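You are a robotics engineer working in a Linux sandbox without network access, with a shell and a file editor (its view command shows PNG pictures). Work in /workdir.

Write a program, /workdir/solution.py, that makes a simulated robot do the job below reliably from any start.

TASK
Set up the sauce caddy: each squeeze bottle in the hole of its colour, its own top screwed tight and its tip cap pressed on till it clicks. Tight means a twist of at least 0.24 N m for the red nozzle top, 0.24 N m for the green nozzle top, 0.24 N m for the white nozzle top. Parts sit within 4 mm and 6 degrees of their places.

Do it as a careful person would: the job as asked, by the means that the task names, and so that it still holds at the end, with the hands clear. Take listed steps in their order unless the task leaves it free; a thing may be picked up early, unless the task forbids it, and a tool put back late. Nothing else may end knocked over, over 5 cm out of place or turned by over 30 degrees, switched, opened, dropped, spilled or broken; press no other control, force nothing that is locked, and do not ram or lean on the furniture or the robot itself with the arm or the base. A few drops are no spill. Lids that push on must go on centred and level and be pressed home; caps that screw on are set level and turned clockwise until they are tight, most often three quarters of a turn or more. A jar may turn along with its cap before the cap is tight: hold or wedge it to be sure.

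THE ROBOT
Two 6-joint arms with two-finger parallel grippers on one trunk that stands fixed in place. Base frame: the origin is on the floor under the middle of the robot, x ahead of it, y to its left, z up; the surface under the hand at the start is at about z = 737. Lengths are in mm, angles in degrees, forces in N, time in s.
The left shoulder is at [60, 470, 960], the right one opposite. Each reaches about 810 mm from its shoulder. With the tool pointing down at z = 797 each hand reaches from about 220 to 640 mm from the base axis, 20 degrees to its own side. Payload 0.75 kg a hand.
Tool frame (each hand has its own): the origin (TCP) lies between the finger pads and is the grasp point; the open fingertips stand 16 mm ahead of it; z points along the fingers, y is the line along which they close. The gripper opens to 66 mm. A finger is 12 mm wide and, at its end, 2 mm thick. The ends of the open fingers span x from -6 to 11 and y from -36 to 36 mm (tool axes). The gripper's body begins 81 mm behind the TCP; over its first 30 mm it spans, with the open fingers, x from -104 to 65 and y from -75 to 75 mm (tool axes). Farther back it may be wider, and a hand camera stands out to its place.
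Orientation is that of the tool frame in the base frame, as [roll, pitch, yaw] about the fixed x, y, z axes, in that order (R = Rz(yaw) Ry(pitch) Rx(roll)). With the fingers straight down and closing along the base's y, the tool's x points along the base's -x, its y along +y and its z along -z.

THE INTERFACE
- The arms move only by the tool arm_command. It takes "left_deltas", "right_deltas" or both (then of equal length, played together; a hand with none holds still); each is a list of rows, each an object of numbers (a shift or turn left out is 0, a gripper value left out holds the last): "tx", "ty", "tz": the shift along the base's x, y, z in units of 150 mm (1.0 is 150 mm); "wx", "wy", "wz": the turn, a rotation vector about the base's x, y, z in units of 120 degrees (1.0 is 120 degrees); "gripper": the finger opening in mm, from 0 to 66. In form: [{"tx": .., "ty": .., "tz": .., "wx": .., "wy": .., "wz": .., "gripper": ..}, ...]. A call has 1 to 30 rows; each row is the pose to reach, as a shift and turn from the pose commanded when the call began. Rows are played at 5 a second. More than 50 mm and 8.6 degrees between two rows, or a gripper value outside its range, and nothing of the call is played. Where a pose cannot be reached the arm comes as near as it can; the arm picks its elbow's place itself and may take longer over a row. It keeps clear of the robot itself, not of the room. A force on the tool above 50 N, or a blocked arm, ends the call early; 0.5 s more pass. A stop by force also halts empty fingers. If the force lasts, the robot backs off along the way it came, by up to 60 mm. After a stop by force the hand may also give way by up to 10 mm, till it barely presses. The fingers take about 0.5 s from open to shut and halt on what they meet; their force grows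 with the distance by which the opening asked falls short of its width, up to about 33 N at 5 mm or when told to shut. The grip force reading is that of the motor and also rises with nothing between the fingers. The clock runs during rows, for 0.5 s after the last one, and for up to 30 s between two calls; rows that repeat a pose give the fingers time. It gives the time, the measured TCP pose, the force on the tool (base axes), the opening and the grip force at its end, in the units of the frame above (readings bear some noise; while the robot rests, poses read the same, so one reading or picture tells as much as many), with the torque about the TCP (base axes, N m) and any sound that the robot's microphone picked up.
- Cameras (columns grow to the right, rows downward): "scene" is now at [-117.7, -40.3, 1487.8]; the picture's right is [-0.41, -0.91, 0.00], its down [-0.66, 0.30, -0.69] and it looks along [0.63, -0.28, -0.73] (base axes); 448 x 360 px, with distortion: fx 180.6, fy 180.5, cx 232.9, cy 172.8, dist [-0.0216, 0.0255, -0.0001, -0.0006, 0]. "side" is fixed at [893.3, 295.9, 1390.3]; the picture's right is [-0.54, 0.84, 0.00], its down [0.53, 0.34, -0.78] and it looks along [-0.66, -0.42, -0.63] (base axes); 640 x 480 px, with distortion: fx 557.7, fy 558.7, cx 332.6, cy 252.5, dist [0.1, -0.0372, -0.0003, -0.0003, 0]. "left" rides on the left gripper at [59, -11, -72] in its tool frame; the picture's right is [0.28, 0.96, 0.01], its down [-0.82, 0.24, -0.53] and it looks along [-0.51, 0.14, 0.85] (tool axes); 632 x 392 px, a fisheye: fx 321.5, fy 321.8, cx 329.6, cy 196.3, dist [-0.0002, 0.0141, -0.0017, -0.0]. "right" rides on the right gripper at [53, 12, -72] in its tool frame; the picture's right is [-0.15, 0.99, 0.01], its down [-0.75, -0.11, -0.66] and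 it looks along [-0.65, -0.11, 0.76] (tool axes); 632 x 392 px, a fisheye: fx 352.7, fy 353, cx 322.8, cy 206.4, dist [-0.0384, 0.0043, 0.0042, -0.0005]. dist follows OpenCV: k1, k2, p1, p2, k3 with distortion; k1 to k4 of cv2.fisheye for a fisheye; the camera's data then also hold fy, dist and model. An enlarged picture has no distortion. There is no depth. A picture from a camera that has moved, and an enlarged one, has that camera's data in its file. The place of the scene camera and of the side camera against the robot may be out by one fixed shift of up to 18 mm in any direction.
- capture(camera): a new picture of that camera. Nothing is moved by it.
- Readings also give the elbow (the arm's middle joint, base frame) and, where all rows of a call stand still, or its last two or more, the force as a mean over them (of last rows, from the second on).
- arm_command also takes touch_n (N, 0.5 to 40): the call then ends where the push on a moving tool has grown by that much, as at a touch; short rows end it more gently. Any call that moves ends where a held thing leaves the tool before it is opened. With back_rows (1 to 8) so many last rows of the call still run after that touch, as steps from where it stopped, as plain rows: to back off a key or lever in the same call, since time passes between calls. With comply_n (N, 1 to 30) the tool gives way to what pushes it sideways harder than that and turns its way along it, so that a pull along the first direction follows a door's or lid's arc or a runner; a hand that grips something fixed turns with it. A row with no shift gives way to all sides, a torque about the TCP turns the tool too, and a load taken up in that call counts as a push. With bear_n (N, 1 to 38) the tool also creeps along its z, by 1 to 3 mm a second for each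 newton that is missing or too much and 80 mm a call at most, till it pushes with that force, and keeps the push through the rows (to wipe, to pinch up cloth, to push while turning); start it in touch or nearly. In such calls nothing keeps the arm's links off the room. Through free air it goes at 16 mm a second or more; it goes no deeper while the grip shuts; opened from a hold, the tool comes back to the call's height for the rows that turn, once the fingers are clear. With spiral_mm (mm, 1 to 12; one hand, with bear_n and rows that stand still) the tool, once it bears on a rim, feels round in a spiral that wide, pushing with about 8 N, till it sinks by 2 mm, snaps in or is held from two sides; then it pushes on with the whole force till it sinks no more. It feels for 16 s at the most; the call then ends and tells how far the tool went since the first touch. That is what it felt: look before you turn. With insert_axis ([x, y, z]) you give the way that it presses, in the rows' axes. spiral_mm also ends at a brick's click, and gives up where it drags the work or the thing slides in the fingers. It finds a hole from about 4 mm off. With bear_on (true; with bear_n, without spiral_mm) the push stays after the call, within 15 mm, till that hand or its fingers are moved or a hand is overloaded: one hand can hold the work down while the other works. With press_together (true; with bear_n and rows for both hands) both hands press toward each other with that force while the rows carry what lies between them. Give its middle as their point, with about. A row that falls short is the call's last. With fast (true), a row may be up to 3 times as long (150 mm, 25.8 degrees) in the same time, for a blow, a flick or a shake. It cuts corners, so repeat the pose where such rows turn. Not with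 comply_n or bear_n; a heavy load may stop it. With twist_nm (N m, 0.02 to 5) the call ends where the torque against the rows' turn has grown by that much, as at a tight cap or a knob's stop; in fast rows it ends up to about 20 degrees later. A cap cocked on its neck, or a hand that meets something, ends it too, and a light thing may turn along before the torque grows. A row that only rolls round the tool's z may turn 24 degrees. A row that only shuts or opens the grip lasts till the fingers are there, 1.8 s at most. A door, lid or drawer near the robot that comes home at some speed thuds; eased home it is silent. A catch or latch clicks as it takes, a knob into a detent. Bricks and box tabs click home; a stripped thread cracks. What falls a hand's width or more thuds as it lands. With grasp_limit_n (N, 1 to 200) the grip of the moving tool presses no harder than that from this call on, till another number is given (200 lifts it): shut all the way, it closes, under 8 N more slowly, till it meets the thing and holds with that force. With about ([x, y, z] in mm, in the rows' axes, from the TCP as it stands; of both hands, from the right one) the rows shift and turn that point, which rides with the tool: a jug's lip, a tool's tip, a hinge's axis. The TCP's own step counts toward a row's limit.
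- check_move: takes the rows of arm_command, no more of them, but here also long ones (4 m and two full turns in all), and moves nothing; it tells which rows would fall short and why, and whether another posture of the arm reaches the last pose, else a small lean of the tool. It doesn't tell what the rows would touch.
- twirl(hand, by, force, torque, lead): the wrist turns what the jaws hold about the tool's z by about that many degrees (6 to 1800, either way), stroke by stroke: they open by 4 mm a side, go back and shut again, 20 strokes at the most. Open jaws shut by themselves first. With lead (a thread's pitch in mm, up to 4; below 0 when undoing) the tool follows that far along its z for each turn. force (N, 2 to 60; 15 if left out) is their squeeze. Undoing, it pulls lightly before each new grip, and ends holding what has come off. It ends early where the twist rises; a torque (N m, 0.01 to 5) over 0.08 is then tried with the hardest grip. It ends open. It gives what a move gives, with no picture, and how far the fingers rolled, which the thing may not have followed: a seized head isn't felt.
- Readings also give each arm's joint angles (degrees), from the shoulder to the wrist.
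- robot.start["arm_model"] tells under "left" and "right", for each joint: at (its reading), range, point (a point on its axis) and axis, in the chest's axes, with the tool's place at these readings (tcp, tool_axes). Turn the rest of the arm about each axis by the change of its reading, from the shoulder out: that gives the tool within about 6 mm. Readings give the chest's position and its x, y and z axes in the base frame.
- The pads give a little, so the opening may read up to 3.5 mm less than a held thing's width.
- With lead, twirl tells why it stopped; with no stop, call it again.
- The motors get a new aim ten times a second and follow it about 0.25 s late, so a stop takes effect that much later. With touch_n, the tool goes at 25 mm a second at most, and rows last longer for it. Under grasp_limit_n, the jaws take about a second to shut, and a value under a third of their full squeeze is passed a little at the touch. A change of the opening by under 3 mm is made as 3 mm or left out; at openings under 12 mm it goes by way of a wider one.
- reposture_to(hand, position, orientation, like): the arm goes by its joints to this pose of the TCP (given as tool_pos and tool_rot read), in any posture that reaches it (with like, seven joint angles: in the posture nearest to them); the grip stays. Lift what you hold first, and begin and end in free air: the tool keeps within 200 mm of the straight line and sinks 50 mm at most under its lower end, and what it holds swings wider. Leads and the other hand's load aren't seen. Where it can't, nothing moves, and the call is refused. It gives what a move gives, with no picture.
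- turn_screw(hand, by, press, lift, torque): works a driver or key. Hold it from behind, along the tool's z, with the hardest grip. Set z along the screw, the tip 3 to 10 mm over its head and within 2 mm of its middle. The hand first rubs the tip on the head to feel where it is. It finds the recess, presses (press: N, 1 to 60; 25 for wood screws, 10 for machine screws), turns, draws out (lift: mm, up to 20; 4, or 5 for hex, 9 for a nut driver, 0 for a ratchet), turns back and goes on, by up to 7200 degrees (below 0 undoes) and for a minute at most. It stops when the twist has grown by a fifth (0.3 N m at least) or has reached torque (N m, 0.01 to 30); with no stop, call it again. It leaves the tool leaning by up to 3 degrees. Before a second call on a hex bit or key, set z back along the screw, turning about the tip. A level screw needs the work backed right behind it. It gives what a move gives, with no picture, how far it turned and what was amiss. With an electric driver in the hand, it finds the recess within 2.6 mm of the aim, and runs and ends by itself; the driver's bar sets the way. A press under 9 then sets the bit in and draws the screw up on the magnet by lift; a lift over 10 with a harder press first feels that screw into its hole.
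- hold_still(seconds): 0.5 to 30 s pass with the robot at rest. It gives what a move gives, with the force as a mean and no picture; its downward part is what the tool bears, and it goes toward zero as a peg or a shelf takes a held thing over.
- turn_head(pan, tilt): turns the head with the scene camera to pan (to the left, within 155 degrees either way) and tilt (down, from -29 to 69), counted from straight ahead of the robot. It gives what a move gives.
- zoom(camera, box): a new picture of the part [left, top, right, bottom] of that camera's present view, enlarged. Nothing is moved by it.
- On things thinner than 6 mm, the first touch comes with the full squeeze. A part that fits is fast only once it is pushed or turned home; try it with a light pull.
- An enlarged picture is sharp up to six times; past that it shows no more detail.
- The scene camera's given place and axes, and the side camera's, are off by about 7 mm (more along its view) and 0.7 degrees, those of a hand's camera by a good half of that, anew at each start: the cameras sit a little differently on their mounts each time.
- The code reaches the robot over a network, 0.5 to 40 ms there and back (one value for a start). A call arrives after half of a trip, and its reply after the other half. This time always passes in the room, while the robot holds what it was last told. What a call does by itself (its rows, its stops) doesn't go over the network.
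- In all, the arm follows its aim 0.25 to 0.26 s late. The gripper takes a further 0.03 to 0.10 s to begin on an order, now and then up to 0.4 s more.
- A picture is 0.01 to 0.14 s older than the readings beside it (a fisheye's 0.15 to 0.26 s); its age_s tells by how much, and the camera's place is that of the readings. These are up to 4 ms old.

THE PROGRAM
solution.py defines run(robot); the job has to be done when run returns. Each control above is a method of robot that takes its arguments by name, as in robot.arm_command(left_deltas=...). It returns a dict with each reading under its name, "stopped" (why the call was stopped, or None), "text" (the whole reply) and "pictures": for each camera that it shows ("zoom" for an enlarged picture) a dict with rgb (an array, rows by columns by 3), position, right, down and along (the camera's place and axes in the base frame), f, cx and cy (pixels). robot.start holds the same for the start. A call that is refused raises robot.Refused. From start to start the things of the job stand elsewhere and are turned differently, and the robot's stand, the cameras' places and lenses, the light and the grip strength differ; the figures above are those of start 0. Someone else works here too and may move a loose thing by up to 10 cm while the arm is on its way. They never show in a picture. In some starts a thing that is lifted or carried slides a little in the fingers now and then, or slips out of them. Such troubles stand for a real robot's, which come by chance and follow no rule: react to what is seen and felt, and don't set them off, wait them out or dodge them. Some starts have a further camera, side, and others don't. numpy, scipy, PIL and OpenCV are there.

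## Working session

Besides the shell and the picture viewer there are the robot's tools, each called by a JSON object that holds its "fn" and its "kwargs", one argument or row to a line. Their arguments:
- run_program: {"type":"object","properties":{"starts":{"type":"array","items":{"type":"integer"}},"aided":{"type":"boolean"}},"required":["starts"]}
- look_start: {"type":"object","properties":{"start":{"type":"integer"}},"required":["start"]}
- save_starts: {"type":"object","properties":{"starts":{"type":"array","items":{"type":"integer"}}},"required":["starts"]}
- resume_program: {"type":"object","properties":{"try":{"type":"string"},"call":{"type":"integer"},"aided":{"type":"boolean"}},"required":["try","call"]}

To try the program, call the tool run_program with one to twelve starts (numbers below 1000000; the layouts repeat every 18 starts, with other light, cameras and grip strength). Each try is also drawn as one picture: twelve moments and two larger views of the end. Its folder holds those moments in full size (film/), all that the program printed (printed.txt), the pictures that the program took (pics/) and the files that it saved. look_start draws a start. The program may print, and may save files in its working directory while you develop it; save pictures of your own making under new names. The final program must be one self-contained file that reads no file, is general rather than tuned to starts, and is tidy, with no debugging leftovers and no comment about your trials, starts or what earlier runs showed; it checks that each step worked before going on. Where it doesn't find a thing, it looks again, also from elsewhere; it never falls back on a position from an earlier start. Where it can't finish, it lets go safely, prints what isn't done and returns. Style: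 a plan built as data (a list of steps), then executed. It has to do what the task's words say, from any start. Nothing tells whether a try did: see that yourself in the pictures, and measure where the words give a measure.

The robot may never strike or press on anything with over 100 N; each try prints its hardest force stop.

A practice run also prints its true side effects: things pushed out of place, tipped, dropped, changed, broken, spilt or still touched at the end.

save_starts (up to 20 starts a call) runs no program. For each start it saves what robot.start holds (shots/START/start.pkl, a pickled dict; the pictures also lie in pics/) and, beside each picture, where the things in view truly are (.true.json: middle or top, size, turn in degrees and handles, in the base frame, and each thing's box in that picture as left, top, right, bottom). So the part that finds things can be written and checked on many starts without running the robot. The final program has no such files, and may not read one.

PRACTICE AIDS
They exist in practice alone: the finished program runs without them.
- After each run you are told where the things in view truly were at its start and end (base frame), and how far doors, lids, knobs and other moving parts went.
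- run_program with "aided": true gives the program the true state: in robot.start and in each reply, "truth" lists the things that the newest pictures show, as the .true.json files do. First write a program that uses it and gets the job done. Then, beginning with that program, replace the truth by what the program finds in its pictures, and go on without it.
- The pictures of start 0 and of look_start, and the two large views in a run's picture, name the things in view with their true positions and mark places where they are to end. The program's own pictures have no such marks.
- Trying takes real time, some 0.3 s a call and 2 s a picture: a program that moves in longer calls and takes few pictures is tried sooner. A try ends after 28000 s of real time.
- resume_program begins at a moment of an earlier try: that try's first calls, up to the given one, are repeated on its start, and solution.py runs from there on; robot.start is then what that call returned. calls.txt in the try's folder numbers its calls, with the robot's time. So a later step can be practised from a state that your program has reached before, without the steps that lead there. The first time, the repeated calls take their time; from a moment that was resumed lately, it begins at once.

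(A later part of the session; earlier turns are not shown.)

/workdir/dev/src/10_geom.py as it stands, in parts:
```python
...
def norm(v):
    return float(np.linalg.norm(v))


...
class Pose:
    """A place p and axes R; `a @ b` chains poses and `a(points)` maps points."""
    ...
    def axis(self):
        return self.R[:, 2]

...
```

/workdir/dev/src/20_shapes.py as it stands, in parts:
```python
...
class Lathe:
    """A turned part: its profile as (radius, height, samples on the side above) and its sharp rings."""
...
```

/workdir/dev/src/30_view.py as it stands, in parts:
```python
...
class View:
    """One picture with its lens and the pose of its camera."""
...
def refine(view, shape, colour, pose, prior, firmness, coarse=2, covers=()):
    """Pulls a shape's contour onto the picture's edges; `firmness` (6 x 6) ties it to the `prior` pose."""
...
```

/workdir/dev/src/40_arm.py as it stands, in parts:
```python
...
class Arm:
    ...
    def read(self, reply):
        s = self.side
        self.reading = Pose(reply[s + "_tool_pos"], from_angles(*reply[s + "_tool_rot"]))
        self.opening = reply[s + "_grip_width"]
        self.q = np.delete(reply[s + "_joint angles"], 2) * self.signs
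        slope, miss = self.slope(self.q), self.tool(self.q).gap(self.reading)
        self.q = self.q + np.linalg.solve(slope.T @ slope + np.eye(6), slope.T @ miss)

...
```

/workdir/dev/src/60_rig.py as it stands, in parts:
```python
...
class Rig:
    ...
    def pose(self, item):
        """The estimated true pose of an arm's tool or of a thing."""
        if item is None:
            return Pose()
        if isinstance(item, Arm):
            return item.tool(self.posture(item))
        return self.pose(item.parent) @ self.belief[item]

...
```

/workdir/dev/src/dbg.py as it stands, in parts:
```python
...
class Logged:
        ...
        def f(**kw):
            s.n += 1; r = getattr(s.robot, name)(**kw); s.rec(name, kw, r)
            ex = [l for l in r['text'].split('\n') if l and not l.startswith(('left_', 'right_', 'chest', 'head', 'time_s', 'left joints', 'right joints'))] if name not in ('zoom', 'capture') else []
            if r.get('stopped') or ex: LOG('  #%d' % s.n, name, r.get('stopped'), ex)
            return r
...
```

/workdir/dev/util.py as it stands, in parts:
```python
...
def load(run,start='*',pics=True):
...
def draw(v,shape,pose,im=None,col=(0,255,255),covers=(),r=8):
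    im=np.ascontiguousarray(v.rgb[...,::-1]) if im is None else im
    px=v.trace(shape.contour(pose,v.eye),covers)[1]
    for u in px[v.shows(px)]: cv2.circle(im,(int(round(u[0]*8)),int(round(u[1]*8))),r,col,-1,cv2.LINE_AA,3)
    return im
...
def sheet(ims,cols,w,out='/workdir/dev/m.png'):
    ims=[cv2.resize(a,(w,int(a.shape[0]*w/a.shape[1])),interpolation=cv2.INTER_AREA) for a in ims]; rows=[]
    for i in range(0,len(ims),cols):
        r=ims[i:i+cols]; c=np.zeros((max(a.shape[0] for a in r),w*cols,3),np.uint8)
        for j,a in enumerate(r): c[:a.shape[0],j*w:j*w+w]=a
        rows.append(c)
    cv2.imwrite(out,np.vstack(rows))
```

View /workdir/dev/m.png

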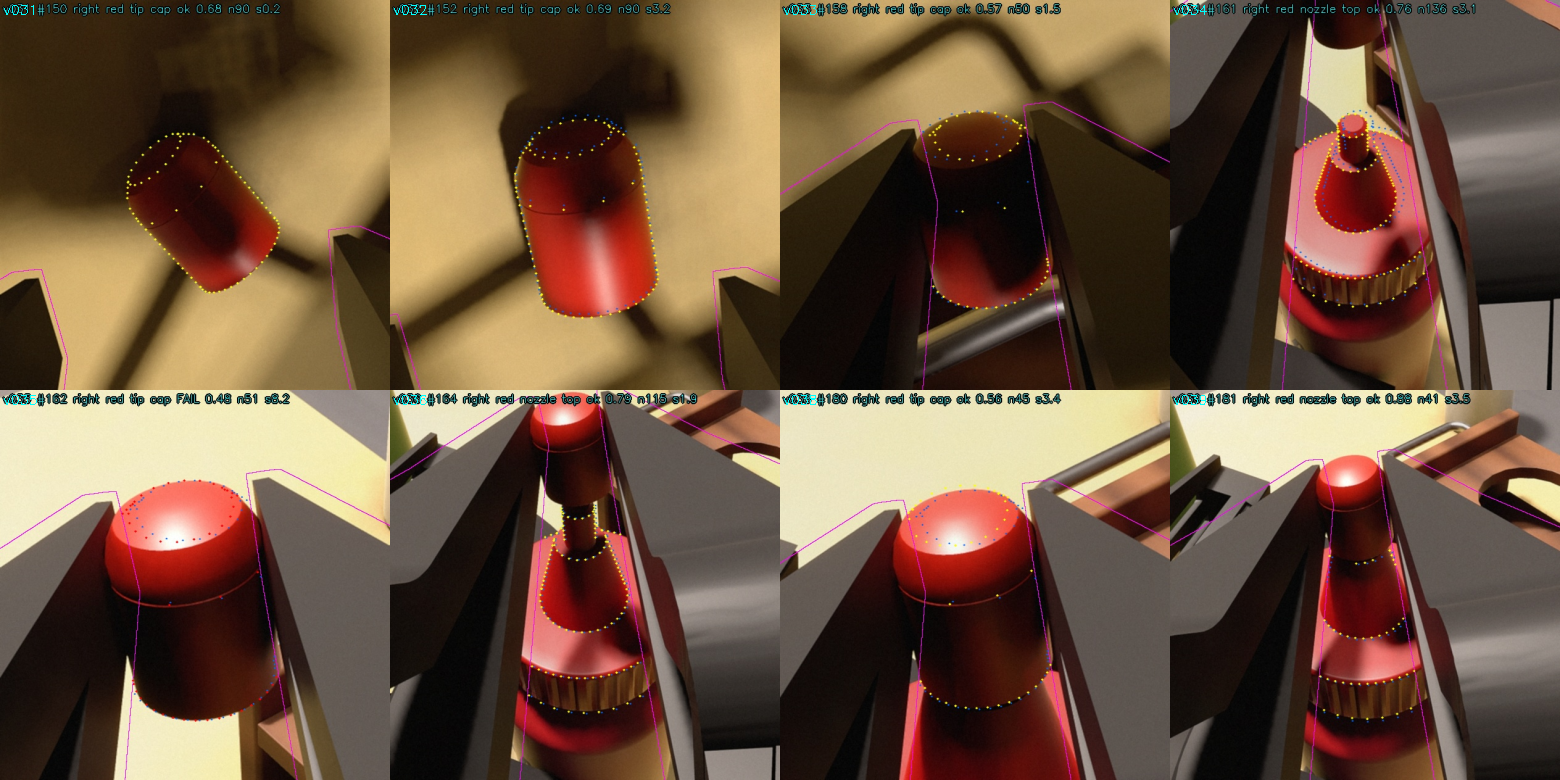

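```bash
cd /workdir && cat >> dev/util.py <<'EOF'
def fits(run,start='*'):
    """[(record, View)] of all measured fits of a run"""
    d=glob.glob(f'/workdir/runs/{int(run):03d}_start{start}')[0]; L=load(run,start); out=[]
    with open(d+'/fits.pkl','rb') as f:
        while True:
            try: out.append(pickle.load(f))
            except EOFError: break
    pics=[i for i,(n,kw,r) in enumerate(L) if n in('zoom','capture')]
    first=min(r['n'] for r in out); calls=[l.split() for l in open(d+'/calls.txt')]; off=len(calls)-(len(L)-1)
    res=[]
    for r in out:
        i=r.get('pn',r['n'])-off; P=L[i][2].get('pictures')
        if P: res.append((r,View(list(P.values())[0],Pose(*r['cam'])),L[i][2]))
    return res
EOF
cat > dev/a9.py <<'EOF'
exec(open('/workdir/dev/util.py').read())
F={r['k']:(r,v) for r,v,_ in fits(17)}
ks=[31,32,33,35,37,38]
def mk(x):
    r1,h1,r2,h2,hs=x
    return Lathe([(7,0,14),(7,hs,3),(r2,h2,3),(r1,h1,0),(0,h1+.01,0)],[(7,0,40),(7,hs,20),(r1,h1,40)],[(7,0,19)])
for x in [(5.5,19,6.6,16.5,13.6),(5.3,19,6.6,16.5,13.6),(5.0,19,6.5,16.5,13.6),(5.5,18.5,6.6,16.3,13.6),(5.3,18.5,6.6,16.3,13.6),(5.3,18,6.6,16,13.6),(5.5,18,6.6,16,13.6),(5.3,19,6.6,16.5,13),(5.3,19,6.6,16.5,14),(5.3,18.5,6.6,16.3,13)]:
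    S=mk(x); sc=[]; ims=[]
    for k in ks:
        r,v=F[k]; P=Pose(*r['fit']); f=refine(v,S,'red',P,P,np.diag([.2]*3+[.01]*3),4); f=refine(v,S,'red',f.pose,P,np.diag([.2]*3+[.01]*3),2); sc.append((f.score,norm(f.pose(S.middle)-v.eye),f.pose.axis[2]))
        v2=np.ascontiguousarray(np.clip((v.rgb[...,::-1]/255.)**.6*255,0,255).astype(np.uint8)); ims.append(draw(v,S,f.pose,v2)[100:560,130:520])
    sc=np.array(sc); print(x,sc[:,0],sc[:,0].mean().round(3),sc[:,1].round(1),np.degrees(np.arcsin(sc[:,2])).round(0))
    if x==(5.3,19,6.6,16.5,13.6): sheet(ims,3,520)
EOF
python3 dev/a9.py
```

```text
(5.5, 19, 6.6, 16.5, 13.6) [0.48 0.45 0.31 0.3  0.3  0.33] 0.362 [147.3 135.9 108.9 107.6 107.5 105.3] [ 1.  3.  3. 85. 87. 86.]
(5.3, 19, 6.6, 16.5, 13.6) [0.49 0.44 0.28 0.32 0.3  0.32] 0.359 [147.3 136.  108.3 107.3 107.5 105.8] [ 2.  5.  5. 86. 87. 87.]
(5.0, 19, 6.5, 16.5, 13.6) [0.46 0.45 0.29 0.29 0.31 0.33] 0.355 [147.4 136.3 108.1 107.6 107.8 105.8] [ 5.  4.  5. 86. 86. 87.]
(5.5, 18.5, 6.6, 16.3, 13.6) [0.43 0.48 0.3  0.35 0.39 0.37] 0.387 [150.2 136.7 108.7 108.  108.3 106.1] [ 0.  0.  3. 86. 86. 87.]
(5.3, 18.5, 6.6, 16.3, 13.6) [0.41 0.37 0.29 0.32 0.36 0.32] 0.346 [149.9 138.9 109.9 107.9 107.9 106.2] [ 0. -1.  2. 85. 86. 87.]
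(5.3, 18, 6.6, 16, 13.6) [0.5  0.44 0.38 0.37 0.39 0.41] 0.415 [148.3 137.  109.  107.5 108.4 107. ] [ 5.  4.  4. 85. 86. 86.]
(5.5, 18, 6.6, 16, 13.6) [0.48 0.47 0.33 0.36 0.4  0.51] 0.426 [150.4 137.1 109.4 107.8 107.9 107. ] [ 3.  4.  2. 85. 86. 85.]
(5.3, 19, 6.6, 16.5, 13) [0.49 0.47 0.29 0.34 0.36 0.36] 0.386 [147.4 136.2 108.2 106.3 106.2 105.9] [ 3.  3.  5. 85. 86. 86.]
(5.3, 19, 6.6, 16.5, 14) [0.48 0.45 0.3  0.32 0.33 0.3 ] 0.363 [147.4 136.2 108.4 107.2 107.4 105.6] [ 2.  3.  5. 85. 86. 86.]
(5.3, 18.5, 6.6, 16.3, 13) [0.46 0.42 0.29 0.31 0.34 0.31] 0.355 [150.3 137.7 109.9 107.4 108.2 106.1] [ 1.  0.  2. 86. 87. 87.]
```

View /workdir/dev/m.png

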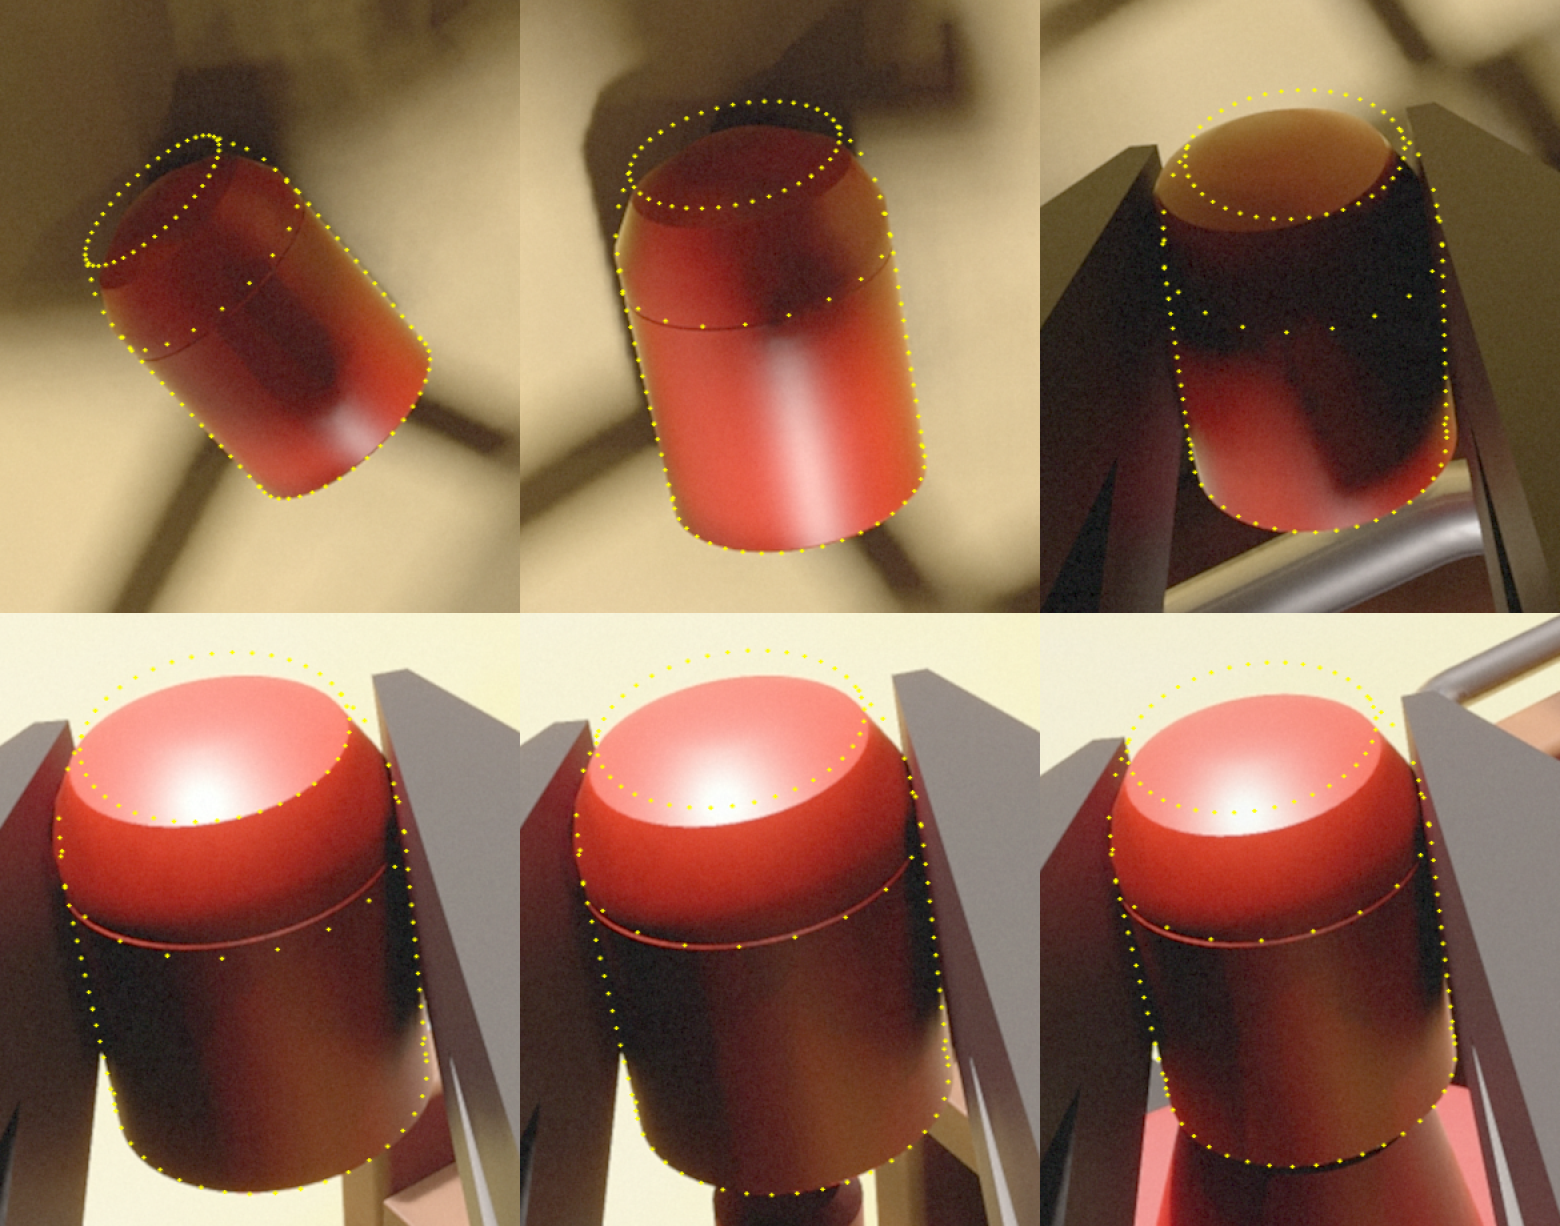

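```bash
cd /workdir && cat > dev/a9.py <<'EOF'
exec(open('/workdir/dev/util.py').read())
from scipy.optimize import minimize
F={r['k']:(r,v) for r,v,_ in fits(17)}
ks=[31,32,33,35,37,38]
def mk(x):
    r1,h1,r2,hs=x
    return Lathe([(7,0,14),(7,hs,3),(r2,(h1+hs)/2,3),(r1,h1,0),(0,h1+.01,0)],[(7,0,40),(7,hs,20),(r1,h1,40)],[(7,0,19)])
P={k:Pose(*F[k][0]['fit']) for k in ks}
def ev(x,show=False):
    S=mk(x); sc=[]; ims=[]
    for k in ks:
        r,v=F[k]; f=refine(v,S,'red',P[k],P[k],np.diag([.05]*3+[.003]*3),8); f=refine(v,S,'red',f.pose,P[k],np.diag([.05]*3+[.003]*3),4); sc.append((f.score,norm(f.pose(S.middle)-v.eye),f.pose.axis[2]))
        if show:
            P[k]=f.pose; v2=np.ascontiguousarray(np.clip((v.rgb[...,::-1]/255.)**.6*255,0,255).astype(np.uint8)); ims.append(draw(v,S,f.pose,v2)[130:530,130:520])
    sc=np.array(sc)
    if show: print(x,sc[:,0],sc[:,0].mean().round(3),sc[:,1].round(1),np.degrees(np.arcsin(sc[:,2])).round(0)); sheet(ims,3,400)
    return -sc[:,0].mean()
x=np.array([5.45,17.6,6.6,13.3]); ev(x,1)
for it in range(2):
    x=minimize(ev,x,method='Nelder-Mead',options=dict(initial_simplex=np.vstack([x,x+np.diag([.1,.3,.1,.25])]),maxfev=60)).x; ev(x,1)
EOF
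python3 dev/a9.py
```

```text
[ 5.45 17.6   6.6  13.3 ] [0.67 0.64 0.56 0.55 0.57 0.58] 0.595 [148.  136.3 108.  107.8 106.6 106.8] [ 2.  3.  1. 84. 85. 86.]
[ 5.6  17.27  6.69 13.3 ] [0.65 0.69 0.64 0.7  0.69 0.7 ] 0.677 [147.1 136.1 107.2 107.2 107.2 107.3] [ 1.  0.  0. 83. 84. 84.]
[ 5.61 17.3   6.71 13.32] [0.66 0.7  0.64 0.69 0.69 0.7 ] 0.678 [147.3 136.3 107.4 107.4 107.3 107.4] [ 1.  0.  0. 83. 84. 84.]
```

View /workdir/dev/m.png

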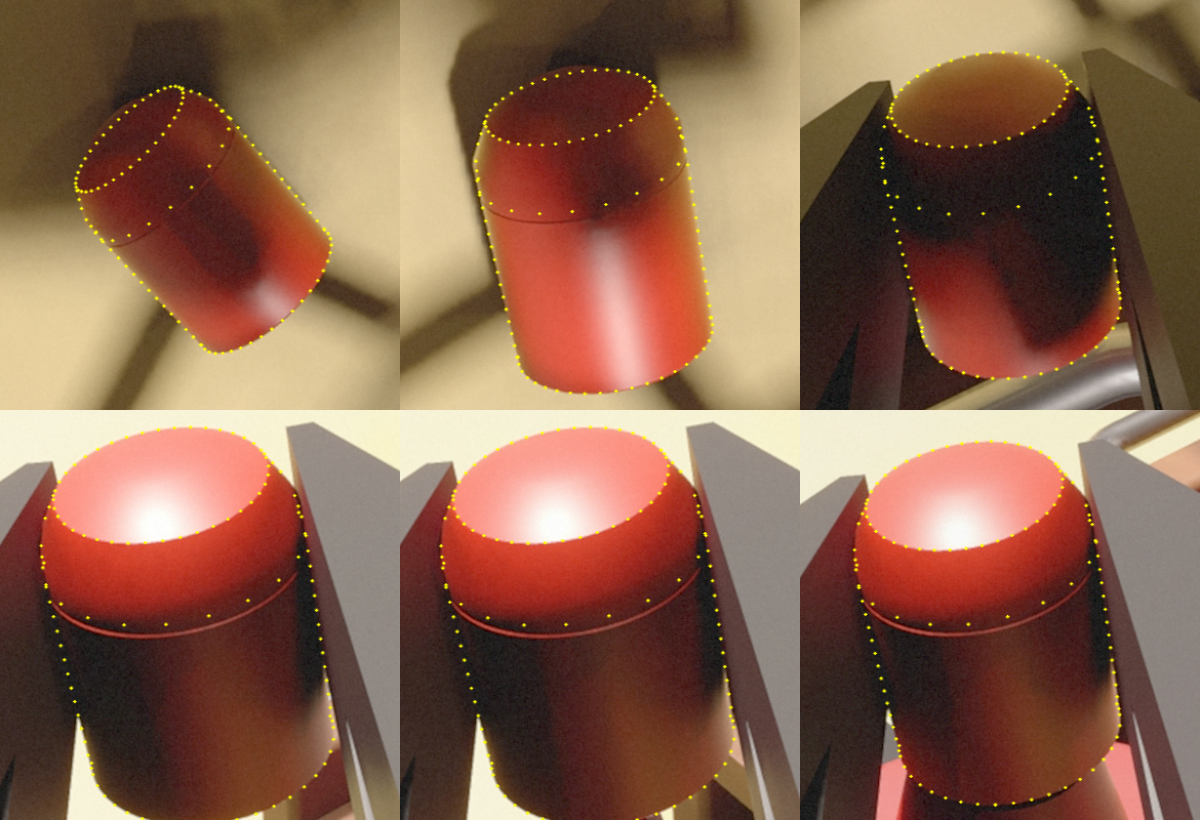

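```bash
cd /workdir && ls && ls dev dev/src && wc -l dev/src/*.py dev/*.py
```

```text
__pycache__
dev
pics
runs
shots
solution.py
start0
dev:
a1.py
a2.py
a3.py
a4.py
a5.py
a6.py
a7.py
a8.py
a9.py
armdata.pkl
build.sh
c1.py
c2.py
c3.py
c4.py
c5.py
cad0.py
e1.py
e10.py
e11.py
e2.py
e3.py
e4.py
e5.py
e6.py
e7.py
e8.py
e9.py
f1.py
fing.py
fing2.py
fing3.py
geo.py
lay.py
m.png
m2.png
mock.py
mont.py
mounts.py
pnp.py
sag.pkl
scene0.png
scene1.png
side0.png
side1.png
src
util.py
xlib.py

dev/src:
10_geom.py
20_shapes.py
30_view.py
40_arm.py
50_belief.py
60_rig.py
70_plan.py
base0.py
dbg.py
vis0.py
   111 dev/src/10_geom.py
   121 dev/src/20_shapes.py
   207 dev/src/30_view.py
    93 dev/src/40_arm.py
    86 dev/src/50_belief.py
   226 dev/src/60_rig.py
   155 dev/src/70_plan.py
   107 dev/src/base0.py
    66 dev/src/dbg.py
    69 dev/src/vis0.py
     8 dev/a1.py
     6 dev/a2.py
    15 dev/a3.py
    30 dev/a4.py
    38 dev/a5.py
     9 dev/a6.py
    23 dev/a7.py
    13 dev/a8.py
    20 dev/a9.py
    16 dev/c1.py
    46 dev/c2.py
    15 dev/c3.py
    42 dev/c4.py
     5 dev/c5.py
     8 dev/cad0.py
    16 dev/e1.py
    16 dev/e10.py
    30 dev/e11.py
    15 dev/e2.py
    31 dev/e3.py
    17 dev/e4.py
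    10 dev/e5.py
    21 dev/e6.py
    26 dev/e7.py
    19 dev/e8.py
    31 dev/e9.py
    23 dev/f1.py
    13 dev/fing.py
    42 dev/fing2.py
    47 dev/fing3.py
    44 dev/geo.py
     9 dev/lay.py
    26 dev/mock.py
    12 dev/mont.py
     9 dev/mounts.py
    38 dev/pnp.py
    47 dev/util.py
    61 dev/xlib.py
  2138 total
```

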